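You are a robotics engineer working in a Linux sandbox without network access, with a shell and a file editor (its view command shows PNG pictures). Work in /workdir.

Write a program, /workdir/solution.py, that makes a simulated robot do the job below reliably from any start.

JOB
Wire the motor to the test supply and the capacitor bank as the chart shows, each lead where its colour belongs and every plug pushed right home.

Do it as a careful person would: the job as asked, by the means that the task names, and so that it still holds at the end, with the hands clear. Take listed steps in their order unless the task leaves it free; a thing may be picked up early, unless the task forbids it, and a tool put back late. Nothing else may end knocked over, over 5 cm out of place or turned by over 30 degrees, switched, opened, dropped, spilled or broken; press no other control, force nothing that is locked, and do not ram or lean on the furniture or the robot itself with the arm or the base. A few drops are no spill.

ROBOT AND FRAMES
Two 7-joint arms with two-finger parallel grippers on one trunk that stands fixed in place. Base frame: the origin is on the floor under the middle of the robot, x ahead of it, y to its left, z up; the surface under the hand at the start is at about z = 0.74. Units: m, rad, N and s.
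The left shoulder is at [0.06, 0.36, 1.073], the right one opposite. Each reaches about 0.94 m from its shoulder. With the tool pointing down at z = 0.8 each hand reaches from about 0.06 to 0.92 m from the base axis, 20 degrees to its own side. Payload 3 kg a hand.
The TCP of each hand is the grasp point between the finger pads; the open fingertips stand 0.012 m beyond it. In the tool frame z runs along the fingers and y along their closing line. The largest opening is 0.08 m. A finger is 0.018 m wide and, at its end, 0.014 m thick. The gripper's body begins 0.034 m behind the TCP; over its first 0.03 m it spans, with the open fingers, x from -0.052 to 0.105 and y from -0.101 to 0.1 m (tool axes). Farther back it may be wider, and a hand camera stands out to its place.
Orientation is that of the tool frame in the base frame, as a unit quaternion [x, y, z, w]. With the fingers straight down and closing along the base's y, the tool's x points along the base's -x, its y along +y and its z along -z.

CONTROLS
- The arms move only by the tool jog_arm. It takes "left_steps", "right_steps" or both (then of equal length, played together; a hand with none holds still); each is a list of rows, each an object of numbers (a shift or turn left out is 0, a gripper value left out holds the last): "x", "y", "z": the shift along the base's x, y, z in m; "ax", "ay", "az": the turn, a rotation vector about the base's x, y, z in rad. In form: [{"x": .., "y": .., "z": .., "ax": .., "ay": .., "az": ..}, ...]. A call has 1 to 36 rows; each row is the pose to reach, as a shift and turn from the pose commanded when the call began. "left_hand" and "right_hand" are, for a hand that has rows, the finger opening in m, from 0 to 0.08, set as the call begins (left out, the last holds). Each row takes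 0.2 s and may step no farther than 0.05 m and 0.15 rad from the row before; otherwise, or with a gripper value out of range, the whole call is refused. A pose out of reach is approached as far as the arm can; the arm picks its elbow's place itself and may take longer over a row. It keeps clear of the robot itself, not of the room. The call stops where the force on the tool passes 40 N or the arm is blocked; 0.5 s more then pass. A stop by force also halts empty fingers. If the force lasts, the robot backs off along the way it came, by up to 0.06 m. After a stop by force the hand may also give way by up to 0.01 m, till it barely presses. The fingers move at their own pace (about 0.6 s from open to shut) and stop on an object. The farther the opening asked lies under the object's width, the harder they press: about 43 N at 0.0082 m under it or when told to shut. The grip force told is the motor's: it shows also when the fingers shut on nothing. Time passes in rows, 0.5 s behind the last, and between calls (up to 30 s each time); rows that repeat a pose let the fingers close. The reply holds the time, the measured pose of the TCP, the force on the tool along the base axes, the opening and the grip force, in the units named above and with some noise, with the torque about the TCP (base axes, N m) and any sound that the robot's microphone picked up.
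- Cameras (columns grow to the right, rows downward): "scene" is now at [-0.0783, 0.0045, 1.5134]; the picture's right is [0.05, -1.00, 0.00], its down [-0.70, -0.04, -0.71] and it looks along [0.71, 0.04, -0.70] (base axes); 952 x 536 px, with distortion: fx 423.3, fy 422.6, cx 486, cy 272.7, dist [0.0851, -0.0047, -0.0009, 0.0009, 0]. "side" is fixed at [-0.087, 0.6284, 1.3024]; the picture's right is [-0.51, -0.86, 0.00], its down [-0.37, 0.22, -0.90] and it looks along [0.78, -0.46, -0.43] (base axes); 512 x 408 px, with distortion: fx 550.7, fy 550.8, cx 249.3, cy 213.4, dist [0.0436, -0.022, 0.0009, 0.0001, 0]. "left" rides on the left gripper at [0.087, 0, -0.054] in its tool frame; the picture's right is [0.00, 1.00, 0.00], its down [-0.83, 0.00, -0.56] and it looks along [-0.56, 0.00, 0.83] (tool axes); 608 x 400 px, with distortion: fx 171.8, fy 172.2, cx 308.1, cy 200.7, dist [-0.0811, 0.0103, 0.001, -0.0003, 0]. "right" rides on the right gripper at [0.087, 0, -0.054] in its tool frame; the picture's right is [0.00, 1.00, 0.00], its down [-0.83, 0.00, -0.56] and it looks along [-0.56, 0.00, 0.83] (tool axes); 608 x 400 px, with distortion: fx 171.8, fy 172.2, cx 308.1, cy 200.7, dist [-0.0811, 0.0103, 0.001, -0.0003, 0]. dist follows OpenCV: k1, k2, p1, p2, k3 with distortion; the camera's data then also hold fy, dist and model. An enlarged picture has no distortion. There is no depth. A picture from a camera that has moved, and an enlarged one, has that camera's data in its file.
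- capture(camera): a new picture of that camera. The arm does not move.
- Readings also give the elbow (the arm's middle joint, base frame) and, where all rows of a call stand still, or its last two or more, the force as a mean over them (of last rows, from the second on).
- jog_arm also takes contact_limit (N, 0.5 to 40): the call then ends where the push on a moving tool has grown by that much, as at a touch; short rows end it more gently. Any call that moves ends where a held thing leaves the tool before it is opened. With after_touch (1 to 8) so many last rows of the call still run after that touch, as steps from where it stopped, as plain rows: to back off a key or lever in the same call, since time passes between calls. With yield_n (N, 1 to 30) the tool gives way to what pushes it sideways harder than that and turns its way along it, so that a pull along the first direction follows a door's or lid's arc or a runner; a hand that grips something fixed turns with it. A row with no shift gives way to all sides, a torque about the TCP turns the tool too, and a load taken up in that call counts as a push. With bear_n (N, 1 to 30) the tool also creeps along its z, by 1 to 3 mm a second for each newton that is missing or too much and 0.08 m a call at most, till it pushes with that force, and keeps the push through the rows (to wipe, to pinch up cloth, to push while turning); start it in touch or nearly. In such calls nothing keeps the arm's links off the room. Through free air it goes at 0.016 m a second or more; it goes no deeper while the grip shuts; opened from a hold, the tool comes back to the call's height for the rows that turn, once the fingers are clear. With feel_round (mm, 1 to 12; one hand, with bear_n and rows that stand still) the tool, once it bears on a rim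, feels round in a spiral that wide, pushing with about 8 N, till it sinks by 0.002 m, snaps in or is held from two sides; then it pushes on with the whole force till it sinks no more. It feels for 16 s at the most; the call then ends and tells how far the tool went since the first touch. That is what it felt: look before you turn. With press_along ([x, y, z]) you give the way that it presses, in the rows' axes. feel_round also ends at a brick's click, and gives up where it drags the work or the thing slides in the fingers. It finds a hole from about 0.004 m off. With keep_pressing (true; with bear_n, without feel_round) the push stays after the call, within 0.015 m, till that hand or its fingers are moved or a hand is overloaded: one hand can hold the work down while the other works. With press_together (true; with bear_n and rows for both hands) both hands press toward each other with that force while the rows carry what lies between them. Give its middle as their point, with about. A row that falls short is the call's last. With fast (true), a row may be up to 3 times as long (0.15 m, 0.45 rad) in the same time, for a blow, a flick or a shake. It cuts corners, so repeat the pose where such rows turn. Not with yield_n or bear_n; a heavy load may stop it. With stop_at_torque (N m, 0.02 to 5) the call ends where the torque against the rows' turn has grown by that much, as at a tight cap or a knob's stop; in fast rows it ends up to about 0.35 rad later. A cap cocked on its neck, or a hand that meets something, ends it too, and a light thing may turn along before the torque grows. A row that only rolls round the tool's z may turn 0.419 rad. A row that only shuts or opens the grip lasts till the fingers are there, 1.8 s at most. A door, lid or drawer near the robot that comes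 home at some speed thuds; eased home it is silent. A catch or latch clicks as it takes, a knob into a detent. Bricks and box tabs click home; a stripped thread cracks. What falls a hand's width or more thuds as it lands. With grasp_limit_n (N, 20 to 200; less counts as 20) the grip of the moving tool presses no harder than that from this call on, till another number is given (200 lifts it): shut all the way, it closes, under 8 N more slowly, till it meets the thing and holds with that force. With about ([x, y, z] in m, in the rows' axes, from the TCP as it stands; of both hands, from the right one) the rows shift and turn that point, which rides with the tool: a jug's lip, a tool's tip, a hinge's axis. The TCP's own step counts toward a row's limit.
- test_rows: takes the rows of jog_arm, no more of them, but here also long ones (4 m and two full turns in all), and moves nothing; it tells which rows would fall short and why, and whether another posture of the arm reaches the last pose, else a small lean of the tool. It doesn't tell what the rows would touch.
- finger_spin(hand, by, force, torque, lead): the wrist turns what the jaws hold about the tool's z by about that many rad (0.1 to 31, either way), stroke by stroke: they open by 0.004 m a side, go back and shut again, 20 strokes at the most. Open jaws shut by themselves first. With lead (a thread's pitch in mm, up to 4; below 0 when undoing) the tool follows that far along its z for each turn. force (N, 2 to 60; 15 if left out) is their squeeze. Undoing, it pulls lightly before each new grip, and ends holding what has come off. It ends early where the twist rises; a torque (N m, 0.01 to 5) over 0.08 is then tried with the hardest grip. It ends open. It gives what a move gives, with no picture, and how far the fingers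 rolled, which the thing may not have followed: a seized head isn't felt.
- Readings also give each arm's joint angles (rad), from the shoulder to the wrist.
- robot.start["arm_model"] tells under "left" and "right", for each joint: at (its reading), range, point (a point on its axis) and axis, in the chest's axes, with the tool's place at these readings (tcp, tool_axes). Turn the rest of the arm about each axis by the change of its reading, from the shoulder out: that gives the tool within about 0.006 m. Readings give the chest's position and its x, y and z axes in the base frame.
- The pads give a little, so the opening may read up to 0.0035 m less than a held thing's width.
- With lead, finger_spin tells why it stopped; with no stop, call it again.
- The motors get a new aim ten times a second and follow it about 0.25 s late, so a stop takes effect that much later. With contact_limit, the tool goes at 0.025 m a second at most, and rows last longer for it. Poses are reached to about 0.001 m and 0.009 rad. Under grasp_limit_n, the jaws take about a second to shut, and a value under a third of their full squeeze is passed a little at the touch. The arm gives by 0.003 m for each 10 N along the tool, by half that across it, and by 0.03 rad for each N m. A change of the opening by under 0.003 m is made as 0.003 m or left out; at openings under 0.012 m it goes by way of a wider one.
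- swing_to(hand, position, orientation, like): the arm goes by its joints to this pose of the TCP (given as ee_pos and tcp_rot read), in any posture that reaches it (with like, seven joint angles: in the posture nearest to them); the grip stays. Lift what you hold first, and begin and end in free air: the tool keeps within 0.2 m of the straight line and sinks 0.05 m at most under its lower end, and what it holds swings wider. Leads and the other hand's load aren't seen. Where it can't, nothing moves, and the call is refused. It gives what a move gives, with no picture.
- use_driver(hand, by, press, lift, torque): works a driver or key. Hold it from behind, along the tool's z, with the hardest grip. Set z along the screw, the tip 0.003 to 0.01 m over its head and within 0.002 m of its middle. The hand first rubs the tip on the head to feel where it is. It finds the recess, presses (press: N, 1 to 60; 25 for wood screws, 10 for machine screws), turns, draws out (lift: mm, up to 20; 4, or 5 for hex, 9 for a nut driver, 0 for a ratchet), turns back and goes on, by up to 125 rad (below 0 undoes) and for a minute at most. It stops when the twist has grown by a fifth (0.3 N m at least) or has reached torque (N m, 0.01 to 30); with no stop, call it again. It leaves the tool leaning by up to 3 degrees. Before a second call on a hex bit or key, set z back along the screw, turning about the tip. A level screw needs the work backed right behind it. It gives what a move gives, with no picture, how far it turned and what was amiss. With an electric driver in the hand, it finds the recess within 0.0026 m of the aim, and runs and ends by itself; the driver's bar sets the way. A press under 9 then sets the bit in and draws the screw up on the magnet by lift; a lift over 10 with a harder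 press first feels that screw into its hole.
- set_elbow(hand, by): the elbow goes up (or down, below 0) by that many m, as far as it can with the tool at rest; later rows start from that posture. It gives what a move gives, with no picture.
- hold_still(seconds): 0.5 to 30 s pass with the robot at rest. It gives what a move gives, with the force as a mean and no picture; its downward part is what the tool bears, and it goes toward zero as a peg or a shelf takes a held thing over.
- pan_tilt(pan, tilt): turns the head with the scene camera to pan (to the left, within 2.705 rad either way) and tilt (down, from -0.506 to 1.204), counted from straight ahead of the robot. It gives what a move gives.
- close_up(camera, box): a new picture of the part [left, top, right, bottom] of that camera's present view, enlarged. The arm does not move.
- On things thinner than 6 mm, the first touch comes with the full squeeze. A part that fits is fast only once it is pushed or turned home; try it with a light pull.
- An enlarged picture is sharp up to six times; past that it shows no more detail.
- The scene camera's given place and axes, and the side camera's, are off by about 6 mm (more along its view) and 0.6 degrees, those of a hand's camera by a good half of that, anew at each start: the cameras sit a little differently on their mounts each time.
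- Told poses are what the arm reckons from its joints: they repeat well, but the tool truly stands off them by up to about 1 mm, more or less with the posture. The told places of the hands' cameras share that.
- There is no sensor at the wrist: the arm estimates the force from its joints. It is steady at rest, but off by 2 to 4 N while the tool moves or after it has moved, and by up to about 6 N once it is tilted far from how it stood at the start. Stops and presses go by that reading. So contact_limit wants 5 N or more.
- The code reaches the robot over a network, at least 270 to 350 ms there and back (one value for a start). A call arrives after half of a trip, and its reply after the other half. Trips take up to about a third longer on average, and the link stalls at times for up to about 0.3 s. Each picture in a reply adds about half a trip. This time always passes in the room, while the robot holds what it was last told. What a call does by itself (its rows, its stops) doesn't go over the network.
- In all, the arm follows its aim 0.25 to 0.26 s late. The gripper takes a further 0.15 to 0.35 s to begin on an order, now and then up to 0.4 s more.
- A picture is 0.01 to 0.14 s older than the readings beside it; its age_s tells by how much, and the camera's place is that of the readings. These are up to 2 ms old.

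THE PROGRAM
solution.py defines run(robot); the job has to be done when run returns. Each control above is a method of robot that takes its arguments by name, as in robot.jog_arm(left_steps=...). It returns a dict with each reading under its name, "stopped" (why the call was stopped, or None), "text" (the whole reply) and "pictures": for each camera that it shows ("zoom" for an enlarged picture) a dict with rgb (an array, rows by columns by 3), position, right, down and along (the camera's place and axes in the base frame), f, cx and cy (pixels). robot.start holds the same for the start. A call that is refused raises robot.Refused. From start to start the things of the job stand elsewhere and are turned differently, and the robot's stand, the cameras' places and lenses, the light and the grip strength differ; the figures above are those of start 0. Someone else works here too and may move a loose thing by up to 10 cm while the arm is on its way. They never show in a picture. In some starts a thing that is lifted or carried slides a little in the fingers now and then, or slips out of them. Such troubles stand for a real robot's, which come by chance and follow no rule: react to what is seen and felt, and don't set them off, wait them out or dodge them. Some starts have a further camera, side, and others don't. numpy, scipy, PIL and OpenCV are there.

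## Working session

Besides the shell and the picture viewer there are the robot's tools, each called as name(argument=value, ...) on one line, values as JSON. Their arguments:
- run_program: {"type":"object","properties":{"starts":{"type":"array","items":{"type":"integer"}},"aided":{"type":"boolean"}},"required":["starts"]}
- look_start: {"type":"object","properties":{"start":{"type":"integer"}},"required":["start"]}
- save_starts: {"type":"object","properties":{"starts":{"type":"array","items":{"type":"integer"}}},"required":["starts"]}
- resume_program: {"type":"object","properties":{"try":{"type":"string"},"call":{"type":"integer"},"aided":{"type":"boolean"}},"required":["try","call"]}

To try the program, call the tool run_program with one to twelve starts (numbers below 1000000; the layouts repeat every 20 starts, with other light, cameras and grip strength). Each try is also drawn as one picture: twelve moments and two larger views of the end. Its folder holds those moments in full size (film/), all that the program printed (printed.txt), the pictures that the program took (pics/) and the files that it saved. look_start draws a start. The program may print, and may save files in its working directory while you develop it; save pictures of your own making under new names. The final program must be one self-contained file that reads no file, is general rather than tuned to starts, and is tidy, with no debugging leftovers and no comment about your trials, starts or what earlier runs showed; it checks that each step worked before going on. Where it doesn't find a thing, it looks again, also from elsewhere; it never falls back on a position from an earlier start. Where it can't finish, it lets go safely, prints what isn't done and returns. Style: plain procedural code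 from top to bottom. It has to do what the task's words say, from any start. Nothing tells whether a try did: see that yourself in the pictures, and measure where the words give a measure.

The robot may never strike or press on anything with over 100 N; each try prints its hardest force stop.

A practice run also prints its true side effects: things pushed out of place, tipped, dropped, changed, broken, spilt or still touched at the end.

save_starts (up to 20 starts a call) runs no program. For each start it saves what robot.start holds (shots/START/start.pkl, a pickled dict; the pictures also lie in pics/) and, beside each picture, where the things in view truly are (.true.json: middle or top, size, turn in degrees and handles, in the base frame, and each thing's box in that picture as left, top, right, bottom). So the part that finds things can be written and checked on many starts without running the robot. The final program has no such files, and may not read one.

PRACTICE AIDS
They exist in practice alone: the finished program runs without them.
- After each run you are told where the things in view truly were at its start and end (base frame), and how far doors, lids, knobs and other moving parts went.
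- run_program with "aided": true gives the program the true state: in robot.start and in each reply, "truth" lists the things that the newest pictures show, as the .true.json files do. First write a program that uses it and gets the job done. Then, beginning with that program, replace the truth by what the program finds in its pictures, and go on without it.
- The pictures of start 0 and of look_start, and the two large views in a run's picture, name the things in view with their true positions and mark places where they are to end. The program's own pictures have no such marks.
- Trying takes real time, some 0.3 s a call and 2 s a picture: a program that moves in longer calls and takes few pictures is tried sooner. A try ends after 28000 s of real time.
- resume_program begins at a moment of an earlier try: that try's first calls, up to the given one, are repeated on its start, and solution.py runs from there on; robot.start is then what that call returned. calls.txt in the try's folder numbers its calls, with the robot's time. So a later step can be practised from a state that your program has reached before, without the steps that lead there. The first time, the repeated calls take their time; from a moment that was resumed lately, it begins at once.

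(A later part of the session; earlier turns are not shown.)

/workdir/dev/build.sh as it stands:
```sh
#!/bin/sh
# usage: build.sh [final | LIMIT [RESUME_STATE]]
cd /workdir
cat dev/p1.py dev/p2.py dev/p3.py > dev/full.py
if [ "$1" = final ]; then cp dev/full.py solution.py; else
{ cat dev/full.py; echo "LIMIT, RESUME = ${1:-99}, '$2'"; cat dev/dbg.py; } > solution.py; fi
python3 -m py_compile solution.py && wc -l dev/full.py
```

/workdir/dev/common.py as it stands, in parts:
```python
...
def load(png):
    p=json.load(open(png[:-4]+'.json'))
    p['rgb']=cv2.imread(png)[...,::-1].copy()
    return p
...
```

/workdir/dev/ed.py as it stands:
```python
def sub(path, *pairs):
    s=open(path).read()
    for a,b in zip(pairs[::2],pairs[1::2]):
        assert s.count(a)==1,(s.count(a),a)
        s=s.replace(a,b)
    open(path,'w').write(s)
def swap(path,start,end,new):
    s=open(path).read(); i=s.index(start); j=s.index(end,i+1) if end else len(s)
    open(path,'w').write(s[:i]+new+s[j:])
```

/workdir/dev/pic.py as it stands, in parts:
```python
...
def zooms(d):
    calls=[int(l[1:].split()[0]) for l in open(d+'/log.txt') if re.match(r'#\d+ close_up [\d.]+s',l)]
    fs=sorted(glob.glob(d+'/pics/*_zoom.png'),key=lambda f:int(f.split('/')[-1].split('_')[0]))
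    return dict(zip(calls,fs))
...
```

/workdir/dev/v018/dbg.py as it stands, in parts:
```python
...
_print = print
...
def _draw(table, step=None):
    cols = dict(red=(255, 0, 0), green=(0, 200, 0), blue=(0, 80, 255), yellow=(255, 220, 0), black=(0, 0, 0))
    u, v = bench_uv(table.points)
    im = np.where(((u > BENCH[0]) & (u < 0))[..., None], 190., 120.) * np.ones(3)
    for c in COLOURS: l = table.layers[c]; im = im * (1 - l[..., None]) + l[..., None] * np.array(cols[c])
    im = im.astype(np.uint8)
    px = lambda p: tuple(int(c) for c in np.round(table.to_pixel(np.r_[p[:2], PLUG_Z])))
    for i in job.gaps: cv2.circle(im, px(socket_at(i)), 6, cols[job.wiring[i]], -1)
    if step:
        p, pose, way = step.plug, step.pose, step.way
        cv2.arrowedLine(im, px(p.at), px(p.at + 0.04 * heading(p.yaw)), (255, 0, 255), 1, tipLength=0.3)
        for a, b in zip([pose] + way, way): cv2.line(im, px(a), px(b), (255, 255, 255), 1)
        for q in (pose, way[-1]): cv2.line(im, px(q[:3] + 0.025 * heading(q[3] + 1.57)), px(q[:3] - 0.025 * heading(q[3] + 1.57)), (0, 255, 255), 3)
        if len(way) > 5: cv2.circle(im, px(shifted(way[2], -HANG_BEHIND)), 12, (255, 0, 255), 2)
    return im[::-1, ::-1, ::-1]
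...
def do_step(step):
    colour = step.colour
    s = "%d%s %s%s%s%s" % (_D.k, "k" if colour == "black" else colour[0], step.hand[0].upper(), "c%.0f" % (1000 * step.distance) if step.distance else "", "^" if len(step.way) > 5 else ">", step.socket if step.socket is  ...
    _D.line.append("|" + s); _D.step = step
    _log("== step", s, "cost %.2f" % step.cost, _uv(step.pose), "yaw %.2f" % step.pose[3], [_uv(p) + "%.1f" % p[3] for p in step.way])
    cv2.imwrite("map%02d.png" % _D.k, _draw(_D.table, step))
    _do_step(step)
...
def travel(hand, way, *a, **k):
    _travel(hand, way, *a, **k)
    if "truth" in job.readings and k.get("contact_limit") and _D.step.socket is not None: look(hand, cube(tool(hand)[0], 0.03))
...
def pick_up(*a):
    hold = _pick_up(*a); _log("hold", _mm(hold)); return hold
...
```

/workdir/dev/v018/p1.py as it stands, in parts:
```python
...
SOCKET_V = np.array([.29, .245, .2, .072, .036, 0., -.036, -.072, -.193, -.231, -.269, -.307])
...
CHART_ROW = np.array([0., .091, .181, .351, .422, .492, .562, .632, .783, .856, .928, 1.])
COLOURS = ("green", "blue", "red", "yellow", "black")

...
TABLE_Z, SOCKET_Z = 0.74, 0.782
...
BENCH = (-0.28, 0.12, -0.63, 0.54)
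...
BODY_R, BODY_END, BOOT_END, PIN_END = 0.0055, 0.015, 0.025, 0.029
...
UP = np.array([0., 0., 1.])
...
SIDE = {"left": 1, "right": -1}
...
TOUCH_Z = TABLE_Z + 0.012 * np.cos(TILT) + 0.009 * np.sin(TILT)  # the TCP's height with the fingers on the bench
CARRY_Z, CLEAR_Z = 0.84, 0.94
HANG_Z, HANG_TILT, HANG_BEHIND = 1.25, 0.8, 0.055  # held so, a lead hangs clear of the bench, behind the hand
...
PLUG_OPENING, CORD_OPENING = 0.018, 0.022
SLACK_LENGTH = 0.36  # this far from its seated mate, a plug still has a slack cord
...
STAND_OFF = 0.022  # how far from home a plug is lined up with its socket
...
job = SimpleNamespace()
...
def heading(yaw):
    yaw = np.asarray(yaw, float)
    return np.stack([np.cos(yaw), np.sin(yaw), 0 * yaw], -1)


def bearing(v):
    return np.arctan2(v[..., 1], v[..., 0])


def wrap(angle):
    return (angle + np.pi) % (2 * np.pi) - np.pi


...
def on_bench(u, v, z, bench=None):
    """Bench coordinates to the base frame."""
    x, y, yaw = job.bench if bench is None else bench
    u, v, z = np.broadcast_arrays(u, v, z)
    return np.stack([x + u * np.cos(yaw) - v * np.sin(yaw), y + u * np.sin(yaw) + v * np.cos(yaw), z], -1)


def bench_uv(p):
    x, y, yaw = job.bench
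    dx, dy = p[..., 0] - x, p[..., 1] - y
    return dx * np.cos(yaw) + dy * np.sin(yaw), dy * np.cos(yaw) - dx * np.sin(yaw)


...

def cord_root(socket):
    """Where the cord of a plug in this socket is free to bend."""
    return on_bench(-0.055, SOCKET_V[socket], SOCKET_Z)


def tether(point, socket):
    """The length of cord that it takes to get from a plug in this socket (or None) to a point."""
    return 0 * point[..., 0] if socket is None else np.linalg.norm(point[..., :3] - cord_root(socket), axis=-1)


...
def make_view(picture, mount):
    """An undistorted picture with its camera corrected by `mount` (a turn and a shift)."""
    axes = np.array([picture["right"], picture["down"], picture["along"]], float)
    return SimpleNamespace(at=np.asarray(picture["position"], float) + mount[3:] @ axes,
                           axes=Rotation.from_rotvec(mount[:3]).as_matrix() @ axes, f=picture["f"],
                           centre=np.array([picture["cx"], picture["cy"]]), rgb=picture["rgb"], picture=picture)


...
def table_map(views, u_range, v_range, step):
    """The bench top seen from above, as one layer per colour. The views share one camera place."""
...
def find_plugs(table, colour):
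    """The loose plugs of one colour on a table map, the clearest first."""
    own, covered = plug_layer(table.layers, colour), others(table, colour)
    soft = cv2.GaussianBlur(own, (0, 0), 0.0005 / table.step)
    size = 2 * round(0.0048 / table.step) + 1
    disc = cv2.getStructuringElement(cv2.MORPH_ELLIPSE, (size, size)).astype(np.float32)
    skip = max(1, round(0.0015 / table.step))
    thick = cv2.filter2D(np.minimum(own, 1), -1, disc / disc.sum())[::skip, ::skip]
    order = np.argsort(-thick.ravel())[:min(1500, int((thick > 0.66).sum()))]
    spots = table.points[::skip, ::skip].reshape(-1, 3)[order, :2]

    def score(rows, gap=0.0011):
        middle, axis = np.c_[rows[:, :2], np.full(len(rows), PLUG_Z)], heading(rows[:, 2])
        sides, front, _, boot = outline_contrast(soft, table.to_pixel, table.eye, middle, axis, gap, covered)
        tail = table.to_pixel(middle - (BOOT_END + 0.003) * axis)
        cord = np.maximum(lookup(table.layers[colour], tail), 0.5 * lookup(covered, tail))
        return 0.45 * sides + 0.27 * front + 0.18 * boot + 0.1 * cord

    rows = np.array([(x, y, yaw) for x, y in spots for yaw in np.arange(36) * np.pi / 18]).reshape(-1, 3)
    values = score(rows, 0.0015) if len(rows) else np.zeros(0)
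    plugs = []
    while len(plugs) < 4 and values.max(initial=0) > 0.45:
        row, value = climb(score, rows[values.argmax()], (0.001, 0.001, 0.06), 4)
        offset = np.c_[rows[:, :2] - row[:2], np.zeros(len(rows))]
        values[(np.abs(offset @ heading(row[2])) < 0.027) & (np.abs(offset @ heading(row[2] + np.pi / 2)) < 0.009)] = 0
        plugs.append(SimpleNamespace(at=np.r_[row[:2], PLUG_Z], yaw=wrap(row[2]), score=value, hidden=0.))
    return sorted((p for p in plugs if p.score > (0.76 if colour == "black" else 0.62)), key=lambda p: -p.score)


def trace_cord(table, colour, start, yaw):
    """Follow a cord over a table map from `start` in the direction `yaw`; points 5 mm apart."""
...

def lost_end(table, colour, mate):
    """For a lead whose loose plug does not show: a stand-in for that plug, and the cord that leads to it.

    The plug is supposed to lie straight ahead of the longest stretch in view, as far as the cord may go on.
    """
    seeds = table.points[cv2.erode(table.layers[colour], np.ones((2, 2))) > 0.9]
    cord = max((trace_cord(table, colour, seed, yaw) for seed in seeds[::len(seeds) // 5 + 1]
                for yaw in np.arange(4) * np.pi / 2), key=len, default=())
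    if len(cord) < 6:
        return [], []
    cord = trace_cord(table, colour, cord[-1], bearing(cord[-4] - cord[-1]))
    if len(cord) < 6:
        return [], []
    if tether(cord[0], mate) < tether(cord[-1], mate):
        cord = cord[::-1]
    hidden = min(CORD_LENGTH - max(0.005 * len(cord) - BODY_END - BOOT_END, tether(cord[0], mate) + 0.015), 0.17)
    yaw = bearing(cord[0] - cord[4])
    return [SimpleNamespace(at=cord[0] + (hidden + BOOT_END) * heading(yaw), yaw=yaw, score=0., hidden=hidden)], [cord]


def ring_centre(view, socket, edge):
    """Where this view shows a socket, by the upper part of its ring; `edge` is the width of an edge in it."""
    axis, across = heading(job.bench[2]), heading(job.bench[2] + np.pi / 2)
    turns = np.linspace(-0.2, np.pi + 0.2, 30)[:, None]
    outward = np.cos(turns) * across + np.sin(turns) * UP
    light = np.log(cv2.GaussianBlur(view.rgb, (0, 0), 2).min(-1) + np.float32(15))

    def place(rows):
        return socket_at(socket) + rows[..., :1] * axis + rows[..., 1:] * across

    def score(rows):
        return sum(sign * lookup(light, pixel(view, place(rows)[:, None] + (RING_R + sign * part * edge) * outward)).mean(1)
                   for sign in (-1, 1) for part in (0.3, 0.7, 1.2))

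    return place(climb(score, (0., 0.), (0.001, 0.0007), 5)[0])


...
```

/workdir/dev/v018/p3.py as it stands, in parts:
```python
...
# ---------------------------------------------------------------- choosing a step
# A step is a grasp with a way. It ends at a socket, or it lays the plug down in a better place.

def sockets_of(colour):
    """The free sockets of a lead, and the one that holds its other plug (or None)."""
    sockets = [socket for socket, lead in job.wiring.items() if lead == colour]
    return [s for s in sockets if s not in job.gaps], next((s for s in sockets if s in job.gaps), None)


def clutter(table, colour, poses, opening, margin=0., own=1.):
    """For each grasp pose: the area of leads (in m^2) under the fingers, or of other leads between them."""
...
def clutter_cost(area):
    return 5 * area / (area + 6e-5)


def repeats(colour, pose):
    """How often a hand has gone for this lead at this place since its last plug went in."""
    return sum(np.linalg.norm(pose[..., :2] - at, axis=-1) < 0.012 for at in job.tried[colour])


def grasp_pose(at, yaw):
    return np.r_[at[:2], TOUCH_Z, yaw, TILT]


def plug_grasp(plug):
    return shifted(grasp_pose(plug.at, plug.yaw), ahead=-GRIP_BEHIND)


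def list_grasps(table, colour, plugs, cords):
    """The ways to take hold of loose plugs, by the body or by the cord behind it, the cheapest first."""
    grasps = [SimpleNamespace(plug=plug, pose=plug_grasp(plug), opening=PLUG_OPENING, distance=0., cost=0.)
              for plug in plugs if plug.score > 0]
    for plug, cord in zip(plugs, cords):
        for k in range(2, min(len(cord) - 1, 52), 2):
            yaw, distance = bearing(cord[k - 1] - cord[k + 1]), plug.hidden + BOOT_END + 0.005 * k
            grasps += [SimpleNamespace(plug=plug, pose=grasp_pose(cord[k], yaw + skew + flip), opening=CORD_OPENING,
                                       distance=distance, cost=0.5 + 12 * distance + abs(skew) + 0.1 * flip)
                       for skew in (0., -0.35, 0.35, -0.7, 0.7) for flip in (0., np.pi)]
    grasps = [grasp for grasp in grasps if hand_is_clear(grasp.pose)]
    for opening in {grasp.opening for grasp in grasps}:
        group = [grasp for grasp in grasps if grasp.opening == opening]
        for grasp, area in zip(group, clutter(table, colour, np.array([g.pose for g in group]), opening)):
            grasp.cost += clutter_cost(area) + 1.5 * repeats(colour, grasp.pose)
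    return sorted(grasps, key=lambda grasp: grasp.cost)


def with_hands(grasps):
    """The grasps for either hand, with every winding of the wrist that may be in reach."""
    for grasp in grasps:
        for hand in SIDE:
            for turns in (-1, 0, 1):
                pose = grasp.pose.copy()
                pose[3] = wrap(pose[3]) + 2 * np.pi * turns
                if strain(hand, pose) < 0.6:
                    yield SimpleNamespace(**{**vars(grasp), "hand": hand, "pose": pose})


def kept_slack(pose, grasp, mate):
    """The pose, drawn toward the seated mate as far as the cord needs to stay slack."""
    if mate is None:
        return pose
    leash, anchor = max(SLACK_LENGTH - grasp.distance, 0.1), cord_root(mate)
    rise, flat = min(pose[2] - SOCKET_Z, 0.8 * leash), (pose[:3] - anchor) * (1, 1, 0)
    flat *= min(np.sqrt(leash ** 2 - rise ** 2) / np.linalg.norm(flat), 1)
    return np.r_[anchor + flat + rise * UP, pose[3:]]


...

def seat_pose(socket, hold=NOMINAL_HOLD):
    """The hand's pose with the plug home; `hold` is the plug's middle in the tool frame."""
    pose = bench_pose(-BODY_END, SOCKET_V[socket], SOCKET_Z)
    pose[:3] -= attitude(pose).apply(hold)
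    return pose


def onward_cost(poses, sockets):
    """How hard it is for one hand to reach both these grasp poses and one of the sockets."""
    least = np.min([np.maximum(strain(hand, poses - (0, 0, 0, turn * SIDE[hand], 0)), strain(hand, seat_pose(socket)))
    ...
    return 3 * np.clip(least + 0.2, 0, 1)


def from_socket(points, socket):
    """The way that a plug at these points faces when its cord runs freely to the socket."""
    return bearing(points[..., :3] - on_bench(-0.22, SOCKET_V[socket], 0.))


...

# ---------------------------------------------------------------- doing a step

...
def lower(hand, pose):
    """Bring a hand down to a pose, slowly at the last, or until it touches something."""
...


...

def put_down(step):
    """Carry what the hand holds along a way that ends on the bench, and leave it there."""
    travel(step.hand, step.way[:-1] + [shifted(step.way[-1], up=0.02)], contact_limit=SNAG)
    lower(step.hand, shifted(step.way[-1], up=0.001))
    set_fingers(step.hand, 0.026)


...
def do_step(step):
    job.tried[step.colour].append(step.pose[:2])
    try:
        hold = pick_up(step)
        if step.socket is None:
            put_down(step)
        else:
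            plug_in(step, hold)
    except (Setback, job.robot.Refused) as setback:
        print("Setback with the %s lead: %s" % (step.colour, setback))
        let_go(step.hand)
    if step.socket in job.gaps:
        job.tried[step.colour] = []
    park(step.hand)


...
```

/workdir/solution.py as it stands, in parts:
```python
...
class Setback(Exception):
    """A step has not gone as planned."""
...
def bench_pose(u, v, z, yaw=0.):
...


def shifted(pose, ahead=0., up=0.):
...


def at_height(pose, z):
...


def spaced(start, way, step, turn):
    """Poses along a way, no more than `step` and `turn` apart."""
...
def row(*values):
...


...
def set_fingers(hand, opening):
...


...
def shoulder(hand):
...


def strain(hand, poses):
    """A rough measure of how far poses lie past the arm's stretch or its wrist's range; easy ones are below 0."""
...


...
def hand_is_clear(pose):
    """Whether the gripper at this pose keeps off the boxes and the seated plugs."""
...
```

```bash
cd /workdir; python3 - <<'E'
import sys; sys.path.insert(0,'dev')
from ed import *
sub('dev/p1.py',
'COLOURS = ("green", "blue", "red", "yellow", "black")',
'COLOURS = ("yellow", "black", "green", "blue", "red")  # in the order of work',
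'yaw=wrap(row[2]), score=value, hidden=0.))','yaw=wrap(row[2]), score=value))',
'''def cord_root(socket):
    """Where the cord of a plug in this socket is free to bend."""
    return on_bench(-0.055, SOCKET_V[socket], SOCKET_Z)


def tether(point, socket):
    """The length of cord that it takes to get from a plug in this socket (or None) to a point."""
    return 0 * point[..., 0] if socket is None else np.linalg.norm(point[..., :3] - cord_root(socket), axis=-1)
''','''def cord_root(socket):
    """Where the cord of a plug in this socket is free to bend."""
    return on_bench(-0.055, SOCKET_V[socket], SOCKET_Z)


def apart(a, b):
    return np.linalg.norm(a[..., :3] - b[..., :3], axis=-1)
''')
swap('dev/p1.py','def lost_end(','def ring_centre(','''def longest_stretch(table, colour):
    """The longest stretch of a cord that shows on a table map; it may be empty."""
    seeds = table.points[cv2.erode(table.layers[colour], np.ones((2, 2))) > 0.9]
    cord = max((trace_cord(table, colour, seed, yaw) for seed in seeds[::len(seeds) // 5 + 1]
                for yaw in np.arange(4) * np.pi / 2), key=len, default=())
    return trace_cord(table, colour, cord[-1], bearing(cord[-4] - cord[-1])) if len(cord) > 5 else ()


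''')
sub('dev/p3.py',
'# A step is a grasp with a way. It ends at a socket, or it lays the plug down in a better place.',
'# A step is a grasp with a way. It ends at a socket, or it lays the lead down in a better place.',
'''    return sum(np.linalg.norm(pose[..., :2] - at, axis=-1) < 0.012 for at in job.tried[colour])
''','''    return sum(np.linalg.norm(pose[..., :2] - at, axis=-1) < 0.012 for at in job.tried[colour])


def reserved(colour, points):
    """Whether these points will come to lie under the leads that are to be wired before this one."""
    earlier = [SOCKET_V[socket] for socket, lead in job.wiring.items()
               if COLOURS.index(lead) < COLOURS.index(colour) and sockets_of(lead)[0]]
    v = bench_uv(points)[1]
    return (v > min(earlier, default=np.inf) - 0.05) & (v < max(earlier, default=-np.inf) + 0.04)
''')
swap('dev/p3.py','def list_grasps(','def with_hands(','''def list_grasps(table, colour):
    """The ways to take hold of a lead on the bench, by a plug or by the cord behind it, the cheapest first."""
    plugs = find_plugs(table, colour)[:len(sockets_of(colour)[0])]
    cords = [(plug, trace_cord(table, colour, plug.at - BOOT_END * heading(plug.yaw), plug.yaw + np.pi)) for plug in plugs]
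    grasps = [SimpleNamespace(plug=plug, pose=plug_grasp(plug), opening=PLUG_OPENING, distance=0., cost=0.) for plug in plugs]
    for plug, cord in cords or [(None, longest_stretch(table, colour))]:
        for k in range(2, min(len(cord) - 1, 52), 2):
            yaw, distance = bearing(cord[k - 1] - cord[k + 1]), BOOT_END + 0.005 * k
            grasps += [SimpleNamespace(plug=plug, pose=grasp_pose(cord[k], yaw + skew + flip), opening=CORD_OPENING,
                                       distance=distance, cost=0.5 + 12 * distance + abs(skew) + 0.2 * flip)
                       for skew in (0., -0.35, 0.35, -0.7, 0.7) for flip in (0., np.pi)]
    grasps = [grasp for grasp in grasps if hand_is_clear(grasp.pose)]
    for opening in {grasp.opening for grasp in grasps}:
        group = [grasp for grasp in grasps if grasp.opening == opening]
        for grasp, area in zip(group, clutter(table, colour, np.array([g.pose for g in group]), opening)):
            grasp.cost += clutter_cost(area) + 1.5 * repeats(colour, grasp.pose)
    return sorted(grasps, key=lambda grasp: grasp.cost)


''')
swap('dev/p3.py','def with_hands(','def seat_pose(','''def with_hands(grasps):
    """The first grasps for either hand, with every winding of the wrist that may be in reach."""
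    for grasp in grasps[:30]:
        for hand in SIDE:
            for turns in (-1, 0, 1):
                pose = grasp.pose.copy()
                pose[3] = wrap(pose[3]) + 2 * np.pi * turns
                if strain(hand, pose) < 0.6:
                    yield SimpleNamespace(**{**vars(grasp), "hand": hand, "pose": pose})


def lifted(pose, distance, mate):
    """The pose above one on the bench, for a grasp this far behind the plug, with the cord to its seated mate slack."""
    leash, anchor = SLACK_LENGTH - distance, cord_root(mate)
    rise, flat = CARRY_Z + 0.6 * distance - SOCKET_Z, (pose[:3] - anchor) * (1, 1, 0)
    flat *= min(np.sqrt(leash ** 2 - rise ** 2) / np.linalg.norm(flat), 1)
    return np.r_[anchor + flat + rise * UP, pose[3:]]


''')
swap('dev/p3.py','def from_socket(','# ---------------------------------------------------------------- doing a step','''def trailing_yaw(points, anchor):
    """The way that a plug at these points faces when its cord runs freely to an anchor."""
    return bearing(points[..., :3] - on_bench(-0.22, bench_uv(anchor)[1], 0.))


def crowding(table, colour, poses):
    """How badly other leads, now or later, lie in the way of a plug that waits at these poses."""
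    return 2 * reserved(colour, poses) + sum(clutter(table, colour, poses, PLUG_OPENING, margin, own=0.) / area
                                             for margin, area in ((0.01, 3e-4), (0.03, 5e-4)))


def hanging(hand, point):
    """The pose in which a hand holds a lead by one end so that the other hangs over a point."""
    yaw = bearing(point[:3] - shoulder(hand))
    return shifted(np.r_[point[:2], HANG_Z, yaw, HANG_TILT], ahead=HANG_BEHIND)


def hoist(grasp):
    """The way up from a grasp till the whole lead hangs clear of the bench and of the other leads."""
    u, v = bench_uv(grasp.pose)
    return [at_height(grasp.pose, CARRY_Z), hanging(grasp.hand, on_bench(np.clip(u, -0.21, -0.15), v, 0.))]


def landings(table, colour, hand, anchor, sockets):
    """Two ways to set down the low end of a hanging lead whose other end goes to an anchor, as (cost, way)."""
    spots = np.array([bench_pose(u, v, TOUCH_Z) for u in np.arange(-0.22, -0.14, 0.015) for v in np.arange(-0.56, 0.46, 0.015)])
    spots = spots[np.abs(apart(spots, anchor) - 0.24) < 0.09]
    spots[:, 3] = trailing_yaw(spots, anchor)
    overs = np.array([hanging(hand, spot) for spot in spots])
    costs = (crowding(table, colour, spots) + onward_cost(spots, sockets) + 3 * np.maximum(strain(hand, overs) + 0.4, 0)
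             + 5 * np.abs(apart(spots, anchor) - 0.28) + 10 * np.abs(bench_uv(spots)[0] + 0.18))
    return [(costs[k], [overs[k], shifted(overs[k], up=-0.09)]) for k in np.argsort(costs)[[0, 8]]]


def insertions(table, colour, grasps):
    """Steps that put a plug into a socket, as (cost, grasp, way, socket).

    With its first plug, the whole lead is lifted and laid down again with the second plug in the open.
    """
    free, mate = sockets_of(colour)
    for socket, last_socket in zip(free, free[::-1]):
        end = [bench_pose(-0.11, SOCKET_V[socket], CARRY_Z), shifted(seat_pose(socket), -STAND_OFF, 0.03)]
        for grasp in with_hands([grasp for grasp in grasps if grasp.distance == 0]):
            if mate is not None:
                yield 0., grasp, [lifted(grasp.pose, 0., mate)] + end, socket
                continue
            for cost, landing in landings(table, colour, grasp.hand, cord_root(socket), [last_socket]):
                yield 0.8 + cost, grasp, hoist(grasp) + landing + end, socket


def shifts(table, colour, grasps):
    """Steps that move a lead's second plug to where it can be gripped well, as (cost, grasp, way, None)."""
    free, mate = sockets_of(colour)
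    if mate is None:
        return
    anchor = cord_root(mate)
    spots = np.array([bench_pose(u, v, TOUCH_Z, yaw) for u in np.arange(-0.22, -0.125, 0.022)
                      for v in np.arange(-0.5, 0.48, 0.025) for yaw in np.arange(-8, 8) * np.pi / 8])
    spots = spots[apart(spots, anchor) < SLACK_LENGTH - 0.03]
    spot_costs = (clutter_cost(clutter(table, colour, spots, PLUG_OPENING, own=0.4))
                  + clutter(table, colour, spots, PLUG_OPENING, 0.015, own=0.4) / 1.5e-4
                  + onward_cost(spots, free) + repeats(colour, spots) + 5 * np.abs(bench_uv(spots)[0] + 0.18)
                  + 0.3 * np.abs(wrap(spots[:, 3] - trailing_yaw(spots, anchor))))
    for grasp in with_hands([grasp for grasp in grasps if grasp.plug and grasp.distance < 0.1]):
        now = plug_grasp(grasp.plug)
        turns = wrap(spots[:, 3] - now[3])
        x, y = (grasp.pose - now)[:2]
        ends = spots.copy()
        ends[:, :3] += x * heading(turns) + y * heading(turns + np.pi / 2)
        ends[:, 3] = grasp.pose[3] + turns
        costs = (1.5 + spot_costs + 2 * apart(spots, now) + 10 * grasp.distance * np.abs(turns)
                 + 3 * np.maximum(strain(grasp.hand, ends) + 0.3, 0))
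        costs[(bench_uv(ends)[0] < BENCH[0] + 0.04) | (apart(spots, now) < 0.025)
              | (apart(ends, anchor) + grasp.distance > SLACK_LENGTH)] = np.inf
        for k in [k for k in np.argsort(costs)[:60] if np.isfinite(costs[k]) and hand_is_clear(ends[k])][:1]:
            yield costs[k], grasp, [lifted(pose, grasp.distance, mate) for pose in (grasp.pose, ends[k])] + [ends[k]], None


def relays(table, colour, grasps):
    """Steps that lift a whole lead and lay it out in the open, as (cost, grasp, way, None).

    If one of its plugs is seated, that one is drawn out again for this.
    """
    mate = sockets_of(colour)[1]
    if mate is not None:
        grasps = [SimpleNamespace(pose=shifted(seat_pose(mate), -STAND_OFF), distance=0., cost=4., draws_from=mate)]
    sockets = [socket for socket, lead in job.wiring.items() if lead == colour]
    ends = [bench_pose(u, v, TOUCH_Z) for u in np.arange(-0.17, 0.04, 0.04) for v in np.arange(-0.56, 0.47, 0.03)]
    ends = np.array([end for end in ends if hand_is_clear(shifted(end, 0.02))])
    end_costs = crowding(table, colour, ends) + onward_cost(ends, sockets) + repeats(colour, ends)
    ways = {hand: [] for hand in SIDE}
    for hand in SIDE:
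        for end, end_cost in zip(ends, end_costs + 3 * np.maximum(strain(hand, ends) + 0.3, 0)):
            if strain(hand, end) < 0:
                cost, landing = landings(table, colour, hand, shifted(end, -0.035), sockets)[0]
                middle = (end + shifted(landing[0], -HANG_BEHIND))[None] / 2
                ways[hand].append((2 + end_cost + cost + 0.5 * crowding(table, colour, middle)[0],
                                   landing + [at_height(end, CARRY_Z), end]))
    for grasp in with_hands(grasps):
        for cost, way in sorted(ways[grasp.hand], key=lambda entry: entry[0])[:4:3]:
            yield cost, grasp, hoist(grasp) + way, None


def plan_step(table, colour, kinds):
    """The cheapest step of these kinds for one lead that is clear of the boxes and in the arm's reach, or None."""
    grasps, steps = list_grasps(table, colour), []
    for kind in kinds:
        options = []
        for cost, grasp, way, socket in kind(table, colour, grasps):
            poses = np.array([grasp.pose] + way)
            worst = strain(grasp.hand, poses).max()
            if worst < 0.6:
                cost += grasp.cost + 0.1 * np.abs(np.diff(poses[:, 3])).sum() + max(worst + 0.3, 0)
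                options.append(SimpleNamespace(**{"draws_from": None, **vars(grasp), "cost": cost},
                                               way=way, socket=socket, colour=colour))
        steps += sorted(options, key=lambda step: step.cost)[:16]
    for step in sorted(steps, key=lambda step: step.cost):
        end = [] if step.socket is None else [shifted(seat_pose(step.socket), 0.008)]
        if (all(hand_is_clear(pose) for pose in spaced(step.pose, step.way[:-1], 0.03, 0.3))
                and in_reach(step.hand, [at_height(step.pose, CLEAR_Z), step.pose] + step.way + end)):
            return step
    return None


def in_the_way(table, colour):
    """Whether a loose lead's plugs would be buried under the leads that come before it."""
    plugs = find_plugs(table, colour)[:2] if sockets_of(colour)[1] is None and len(job.tried[colour]) < 3 else []
    return bool(plugs) and all(reserved(colour, plug.at) for plug in plugs)


def next_step(table):
    """The next step. Leads in the way are laid aside first; a lead that makes no headway lets the others go before it."""
    colours = [colour for colour in COLOURS if sockets_of(colour)[0]]
    tasks = [(colour, [relays]) for colour in colours[::-1] if in_the_way(table, colour)]
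    tasks += [(colour, [insertions, shifts, relays]) for colour in sorted(colours, key=lambda c: len(job.tried[c]) // 5)]
    for view in itertools.chain([table], other_views()):
        for colour, kinds in tasks:
            step = plan_step(view, colour, kinds)
            if step:
                return step
    raise Setback("no loose lead can be reached")


''')
sub('dev/p3.py','''def put_down(step):''','''def draw_out(step):
    """Grip a seated plug and pull it out of its socket."""
    hand, seat = step.hand, shifted(step.pose, STAND_OFF)
    travel(hand, [at_height(seat, CLEAR_Z), shifted(seat, up=0.02)], opening=PLUG_OPENING)
    if lower(hand, seat) or not 0.008 < set_fingers(hand, 0.) < 0.0113:
        raise Setback("the fingers could not get round the plug")
    travel(hand, [step.pose], 0.002)
    if job.readings[hand + "_width"] < 0.008:
        raise Setback("the plug has slid in the fingers")
    del job.gaps[step.draws_from]


def put_down(step):''',
'''        hold = pick_up(step)
        if step.socket is None:''','''        hold = pick_up(step) if step.draws_from is None else draw_out(step)
        if step.socket is None:''')
sub('dev/dbg.py',
'''        p, pose, way = step.plug, step.pose, step.way
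        cv2.arrowedLine(im, px(p.at), px(p.at + 0.04 * heading(p.yaw)), (255, 0, 255), 1, tipLength=0.3)
''','''        p, pose, way = getattr(step, "plug", None), step.pose, step.way
        if p: cv2.arrowedLine(im, px(p.at), px(p.at + 0.04 * heading(p.yaw)), (255, 0, 255), 1, tipLength=0.3)
''',
'''"c%.0f" % (1000 * step.distance) if step.distance else "",''','''"c%.0f" % (1000 * step.distance) if step.distance else "" if step.draws_from is None else "OUT",''')
E
sh dev/build.sh 30; grep -n "tether\|cord_root\|from_socket\|kept_slack" dev/p?.py
cat > dev/t10.py <<'E'
import sys,glob,time,pickle,os,re; sys.path.insert(0,'dev')
import common as C, numpy as np, cv2
from pic import zooms
src=open('solution.py').read(); os.chdir('/tmp'); exec(src); os.chdir('/workdir')
in_reach=lambda hand,way: strain(hand,np.array(way)).max()<0.2
other_views=lambda: iter(())
W={0: "red", 4: "red", 1: "blue", 5: "blue", 2: "green", 3: "green", 6: "yellow", 9: "yellow", 7: "black", 11: "black"}
ALL=[insertions,shifts,relays]
def fresh(): job.wiring=W; job.tried={c:[] for c in COLOURS}; job.gaps={}
def name(s): return 'NONE' if s is None else '%s%s c%.0f%s %s%s %.1f'%(s.colour[:3],s.hand[0].upper(),1000*s.distance,'' if s.draws_from is None else 'OUT','^' if len(s.way)>5 else '>',s.socket,s.cost)
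def sheet(ims,cols=3,f=0.45):
    ims=[cv2.copyMakeBorder(cv2.resize(np.ascontiguousarray(im[55:,15:1200]),None,fx=f,fy=f,interpolation=cv2.INTER_AREA),0,2,0,2,0) for im in ims]
    while len(ims)%cols: ims.append(0*ims[0])
    cv2.imwrite('dev/a.png',np.vstack([np.hstack(ims[i:i+cols]) for i in range(0,len(ims),cols)]))
def state(d,k):
    vars(job).update(pickle.load(open(d+'/state%02d.pkl'%k,'rb'))); z=zooms(d); job.wiring=W
    n=int(re.search(r'== survey %d after call (\d+)'%k,open(d+'/log.txt').read()).group(1))
    views=[make_view(C.load(z[n+j]),job.mount['scene']) for j in (1,2,3)]
    return views,table_map(views,(-0.3,0.12),(-0.65,0.56),0.001)
def layouts():
    seen={}
    for d in sorted(glob.glob('runs/014_*')+glob.glob('runs/015_*')+glob.glob('runs/018_*')): seen[int(d.split('start')[1])%20]=d
    return sorted(seen.items())
if __name__=='__main__':
  ims=[]
  for k,d in layouts():
    views,table=state(d,1); fresh(); t0=time.time()
    way=[c[:3] for c in COLOURS if in_the_way(table,c)]
    s=next_step(table); t1=time.time()-t0
    steps=[plan_step(table,'blue',[relays])]+[plan_step(table,c,ALL) for c in COLOURS[:2]]
    _print(k,'%.2f'%job.bench[1],way,name(s),'|',' | '.join(map(name,steps)),'%.0fs'%t1); ims.append(_draw(table,s))
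  sheet(ims)
E
python3 dev/t10.py
```

```text
1153 dev/full.py
dev/p1.py:105:def cord_root(socket):
dev/p3.py:152:    leash, anchor = SLACK_LENGTH - distance, cord_root(mate)
dev/p3.py:218:            for cost, landing in landings(table, colour, grasp.hand, cord_root(socket), [last_socket]):
dev/p3.py:227:    anchor = cord_root(mate)
0 0.03 ['blu', 'red'] redR c0 ^None 2.3 | bluR c0 ^None 2.5 | yelL c0 ^6 2.0 | blaR c0 ^11 1.1 4s
1 0.08 ['blu', 'red'] redL c45 ^None 5.6 | bluR c0 ^None 2.3 | yelL c0 ^6 1.4 | blaR c115 ^None 4.2 4s
2 0.03 ['blu', 'red'] redR c45 ^None 3.6 | bluR c0 ^None 2.7 | yelL c0 ^6 2.0 | blaL c0 ^7 1.1 4s
3 0.08 ['blu', 'red'] redL c35 ^None 5.9 | bluR c0 ^None 2.3 | yelL c0 ^6 1.3 | blaL c0 ^7 1.1 4s
4 0.08 ['blu', 'red'] redL c35 ^None 4.1 | bluR c0 ^None 2.3 | yelL c35 ^None 5.5 | blaR c0 ^7 1.4 5s
5 0.08 ['blu', 'red'] redR c0 ^None 3.3 | bluR c135 ^None 4.5 | yelL c0 ^6 1.3 | blaL c85 ^None 4.4 4s
6 0.13 ['blu', 'red'] redL c75 ^None 4.6 | bluL c0 ^None 3.1 | yelL c0 ^9 1.5 | blaL c45 ^None 3.4 5s
7 0.08 ['gre', 'blu', 'red'] redR c95 ^None 5.3 | bluR c0 ^None 2.6 | yelL c45 ^None 5.4 | blaL c0 ^7 1.0 5s
8 0.08 ['blu', 'red'] redR c155 ^None 5.7 | bluR c45 ^None 3.7 | yelL c0 ^6 1.2 | blaL c0 ^7 1.2 5s
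9 0.03 ['blu', 'red'] redR c35 ^None 4.2 | bluR c105 ^None 4.0 | yelL c0 ^6 1.4 | blaR c0 ^7 1.1 5s
10 0.08 ['blu', 'red'] redR c115 ^None 5.5 | bluR c0 ^None 2.3 | yelL c0 ^6 1.6 | blaL c0 ^7 1.3 5s
11 0.08 ['blu', 'red'] redR c155 ^None 5.8 | bluR c55 ^None 3.5 | yelL c0 ^6 1.2 | blaR c0 ^7 1.1 4s
12 0.08 ['blu', 'red'] redL c45 ^None 5.6 | bluR c0 ^None 2.3 | yelL c0 ^6 1.4 | blaR c0 ^7 1.1 4s
13 0.08 ['blu', 'red'] redR c0 ^None 3.3 | bluR c0 ^None 2.5 | yelL c0 ^6 1.4 | blaR c0 ^11 1.0 5s
14 0.08 ['blu', 'red'] redL c0 ^None 3.3 | bluR c0 ^None 2.5 | yelL c45 ^None 3.4 | blaL c0 ^7 1.3 4s
15 0.08 ['blu', 'red'] redL c0 ^None 3.1 | bluR c0 ^None 2.4 | yelL c0 ^6 1.8 | blaR c0 ^11 1.1 4s
16 0.08 ['blu', 'red'] redL c35 ^None 4.8 | bluR c0 ^None 2.3 | yelL c135 ^None 5.5 | blaR c0 ^11 1.1 5s
17 -0.02 ['blu', 'red'] redR c65 ^None 4.4 | bluR c0 ^None 2.3 | yelL c0 ^6 1.0 | blaR c0 ^7 1.0 4s
18 0.18 ['blu', 'red'] redL c35 ^None 4.2 | bluL c0 ^None 2.9 | yelL c0 ^6 1.0 | blaL c0 ^7 1.7 5s
19 0.08 ['blu', 'red'] redL c35 ^None 4.5 | bluR c0 ^None 2.3 | yelL c0 ^6 1.5 | blaL c0 ^7 1.1 4s
```

View /workdir/dev/a.png

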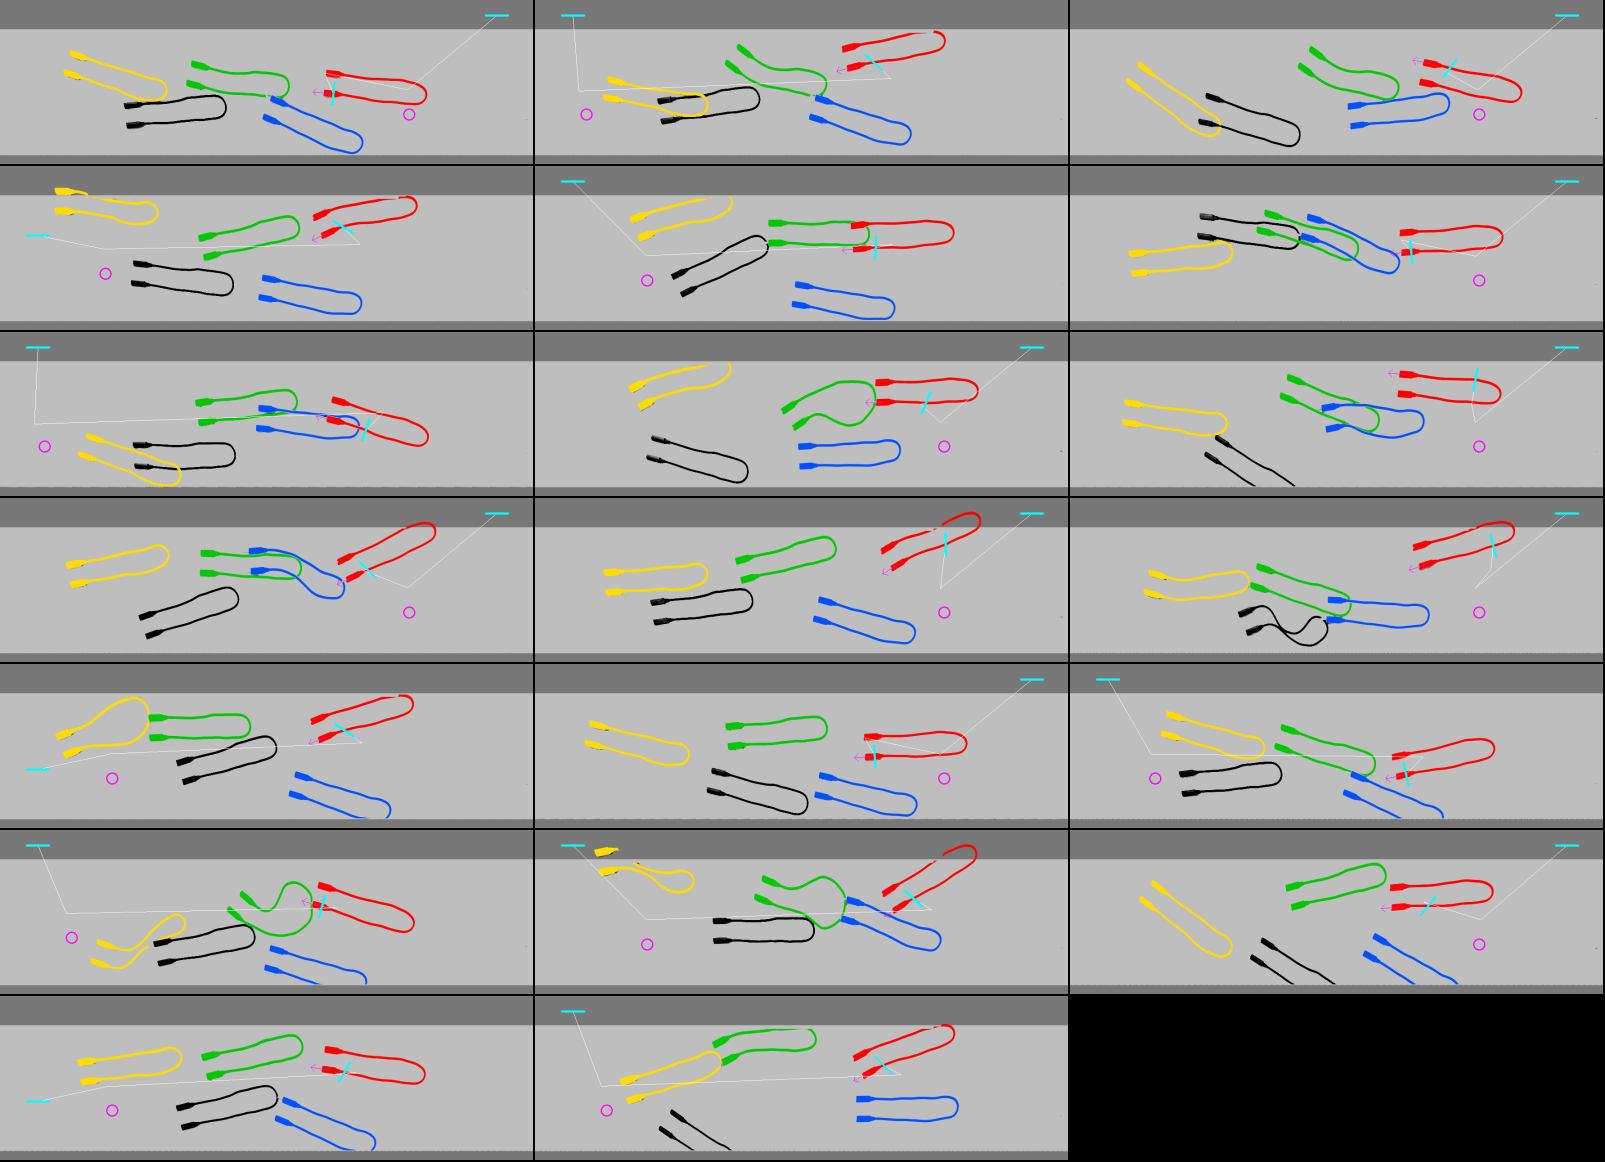

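```bash
cd /workdir; cat > dev/t17.py <<'E'
exec(open('dev/t10.py').read().split("if __name__")[0])
for k,d in layouts():
    if k not in (1,3,4,14,19): continue
    views,table=state(d,1); fresh(); g=list_grasps(table,'red'); out={}
    for cost,grasp,way,_ in relays(table,'red',g):
        poses=np.array([grasp.pose]+way); st=strain(grasp.hand,poses)
        tot=cost+grasp.cost+0.1*np.abs(np.diff(poses[:,3])).sum()+max(st.max()+0.3,0)
        ok=all(hand_is_clear(p) for p in spaced(grasp.pose,way[:-1],0.03,0.3))
        out.setdefault(grasp.hand,[]).append((round(tot,2),round(cost,2),round(grasp.cost,2),round(grasp.distance,3),round(grasp.pose[3],2),np.round(st,1).tolist(),ok))
    for h in out:
        for o in sorted(out[h])[:2]: _print(k,h,o)
E
python3 dev/t17.py
```

```text
1 left (np.float64(5.56), np.float64(2.56), np.float64(2.86), 0.045, np.float64(-0.71), [-0.7, -0.8, -1.3, -2.1, -2.1, -1.6, -1.4], True)
1 left (np.float64(5.72), np.float64(2.56), np.float64(3.02), 0.035, np.float64(-0.71), [-0.8, -1.0, -1.4, -2.1, -2.1, -1.6, -1.4], True)
1 right (np.float64(6.31), np.float64(3.29), np.float64(2.86), 0.045, np.float64(-0.71), [-0.9, -0.9, -2.1, -2.1, -2.1, -1.8, -1.7], True)
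1 right (np.float64(6.47), np.float64(3.29), np.float64(3.02), 0.035, np.float64(-0.71), [-0.9, -0.9, -2.1, -2.1, -2.1, -1.8, -1.7], True)
3 left (np.float64(5.94), np.float64(2.66), np.float64(3.17), 0.035, np.float64(-0.55), [-0.5, -0.7, -1.2, -2.1, -2.1, -2.4, -2.4], True)
3 left (np.float64(6.14), np.float64(2.87), np.float64(3.17), 0.035, np.float64(-0.55), [-0.5, -0.7, -1.2, -2.1, -2.1, -2.4, -2.4], True)
3 right (np.float64(6.57), np.float64(3.26), np.float64(3.17), 0.035, np.float64(-0.55), [-1.1, -1.1, -2.1, -2.1, -2.1, -1.8, -1.7], True)
3 right (np.float64(6.77), np.float64(3.46), np.float64(3.17), 0.035, np.float64(-0.55), [-1.1, -1.1, -2.1, -2.1, -2.1, -2.0, -1.8], True)
4 left (np.float64(4.12), np.float64(2.41), np.float64(1.55), 0.035, np.float64(-1.58), [-0.9, -1.1, -1.2, -2.1, -2.1, -1.6, -1.5], True)
4 left (np.float64(4.16), np.float64(2.41), np.float64(1.27), 0.035, np.float64(1.21), [-0.1, -0.1, -1.2, -2.1, -2.1, -1.6, -1.5], True)
4 right (np.float64(4.22), np.float64(3.14), np.float64(0.92), 0.035, np.float64(1.56), [-2.4, -2.4, -2.1, -2.1, -2.1, -1.8, -1.7], True)
4 right (np.float64(4.34), np.float64(3.14), np.float64(1.04), 0.045, np.float64(1.56), [-2.3, -2.3, -2.1, -2.1, -2.1, -1.8, -1.7], True)
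14 left (np.float64(3.29), np.float64(2.44), np.float64(0.0), 0.0, np.float64(-4.49), [0.1, 0.1, -1.7, -2.1, -2.1, -1.6, -1.4], True)
14 left (np.float64(3.34), np.float64(2.44), np.float64(0.0), 0.0, np.float64(-4.49), [0.1, 0.1, -1.4, -2.1, -2.1, -1.6, -1.4], True)
14 right (np.float64(3.33), np.float64(3.15), np.float64(0.0), 0.0, np.float64(1.79), [-2.2, -2.2, -2.1, -2.1, -2.1, -1.9, -1.7], True)
14 right (np.float64(3.33), np.float64(3.15), np.float64(0.0), 0.0, np.float64(1.79), [-2.2, -2.2, -2.1, -2.1, -2.1, -1.9, -1.7], True)
19 left (np.float64(4.52), np.float64(2.5), np.float64(1.9), 0.035, np.float64(-0.78), [-0.6, -0.8, -1.1, -2.1, -2.1, -1.6, -1.5], True)
19 left (np.float64(5.01), np.float64(2.5), np.float64(2.37), 0.045, np.float64(-0.58), [-0.5, -0.6, -1.0, -2.1, -2.1, -1.6, -1.5], True)
19 right (np.float64(5.48), np.float64(3.42), np.float64(1.9), 0.035, np.float64(-0.78), [-0.9, -0.9, -2.1, -2.1, -2.1, -1.8, -1.7], True)
19 right (np.float64(5.6), np.float64(3.5), np.float64(1.9), 0.035, np.float64(-0.78), [-0.9, -0.9, -2.1, -2.1, -2.1, -2.0, -1.8], True)
```

```bash
cd /workdir; python3 - <<'E'
import sys; sys.path.insert(0,'dev')
from ed import *
swap('dev/p3.py','def reserved(','def grasp_pose(','''def reserved(colour):
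    """The stretch of v that the leads before this one are still to cover, with some room on its right."""
    earlier = [SOCKET_V[socket] for socket, lead in job.wiring.items()
               if COLOURS.index(lead) < COLOURS.index(colour) and sockets_of(lead)[0]]
    return min(earlier, default=np.inf) - 0.07, max(earlier, default=-np.inf)


''')
sub('dev/p3.py',
'''    """How badly other leads, now or later, lie in the way of a plug that waits at these poses."""
    return 2 * reserved(colour, poses) + sum(clutter(table, colour, poses, PLUG_OPENING, margin, own=0.) / area
                                             for margin, area in ((0.01, 3e-4), (0.03, 5e-4)))
''','''    """How much other leads would hem in a plug at these poses. A lead that has to wait belongs on the far right."""
    near = sum(clutter(table, colour, poses, PLUG_OPENING, margin, own=0.) / area for margin, area in ((0.01, 3e-4), (0.03, 5e-4)))
    return near + 2 * (bench_uv(poses)[1] > reserved(colour)[0])
''',
'''    return bool(plugs) and all(reserved(colour, plug.at) for plug in plugs)
''','''    low, high = reserved(colour)
    return bool(plugs) and all(low < bench_uv(plug.at)[1] < high for plug in plugs)
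''')
E
sh dev/build.sh 30; python3 dev/t10.py | cut -c1-110
```

```text
1153 dev/full.py
0 0.03 ['blu', 'red'] redR c0 ^None 2.4 | bluR c0 ^None 2.5 | yelL c0 ^6 2.0 | blaR c0 ^11 1.1 4s
1 0.08 ['blu', 'red'] redR c45 ^None 6.4 | bluR c0 ^None 2.3 | yelL c0 ^6 1.4 | blaR c115 ^None 4.1 4s
2 0.03 ['blu', 'red'] redR c45 ^None 3.7 | bluR c0 ^None 2.7 | yelL c0 ^6 2.0 | blaR c0 ^11 1.4 4s
3 0.08 ['blu', 'red'] redR c35 ^None 6.6 | bluR c0 ^None 2.3 | yelL c0 ^6 1.3 | blaL c0 ^7 1.2 4s
4 0.08 ['blu', 'red'] redR c35 ^None 4.3 | bluR c0 ^None 2.3 | yelL c35 ^None 5.5 | blaR c0 ^7 1.4 5s
5 0.08 ['blu', 'red'] redR c0 ^None 3.4 | bluR c135 ^None 4.5 | yelL c0 ^6 1.3 | blaR c105 ^None 4.7 5s
6 0.13 ['blu', 'red'] redR c65 ^None 6.5 | bluR c0 ^None 4.5 | yelL c0 ^9 1.5 | blaR c105 ^None 4.4 5s
7 0.08 ['blu', 'red'] redR c95 ^None 5.4 | bluR c0 ^None 2.7 | yelL c45 ^None 5.4 | blaL c0 ^7 1.2 5s
8 0.08 ['blu', 'red'] redR c155 ^None 5.8 | bluR c45 ^None 3.6 | yelL c0 ^6 1.2 | blaL c0 ^7 1.2 4s
9 0.03 ['blu', 'red'] redR c35 ^None 4.2 | bluR c105 ^None 4.0 | yelL c0 ^6 1.4 | blaR c0 ^7 1.1 4s
10 0.08 ['blu', 'red'] redR c115 ^None 5.6 | bluR c0 ^None 2.3 | yelL c0 ^6 1.6 | blaL c0 ^7 1.7 5s
11 0.08 ['blu', 'red'] redR c155 ^None 5.9 | bluR c55 ^None 3.5 | yelL c0 ^6 1.2 | blaR c0 ^7 1.1 4s
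12 0.08 ['blu', 'red'] redR c45 ^None 6.1 | bluR c0 ^None 2.3 | yelL c0 ^6 1.4 | blaR c0 ^7 1.1 4s
13 0.08 ['blu', 'red'] redR c0 ^None 3.4 | bluR c0 ^None 2.4 | yelL c0 ^6 1.4 | blaR c0 ^11 1.0 5s
14 0.08 ['blu', 'red'] redR c0 ^None 3.4 | bluR c0 ^None 2.5 | yelL c45 ^None 3.4 | blaL c0 ^7 1.9 4s
15 0.08 ['blu', 'red'] redR c0 ^None 3.4 | bluR c0 ^None 2.4 | yelL c0 ^6 1.8 | blaR c0 ^11 1.1 4s
16 0.08 ['blu', 'red'] redR c35 ^None 5.4 | bluR c0 ^None 2.3 | yelL c135 ^None 5.5 | blaR c0 ^11 1.1 5s
17 -0.02 ['blu', 'red'] redR c65 ^None 4.4 | bluR c0 ^None 2.3 | yelL c0 ^6 1.0 | blaR c0 ^7 1.0 4s
18 0.18 ['blu', 'red'] redR c45 ^None 6.0 | bluR c0 ^None 5.2 | yelL c0 ^6 1.0 | blaL c0 ^7 1.7 4s
19 0.08 ['blu', 'red'] redR c35 ^None 5.5 | bluR c0 ^None 2.4 | yelL c0 ^6 1.5 | blaR c0 ^11 1.5 4s
```

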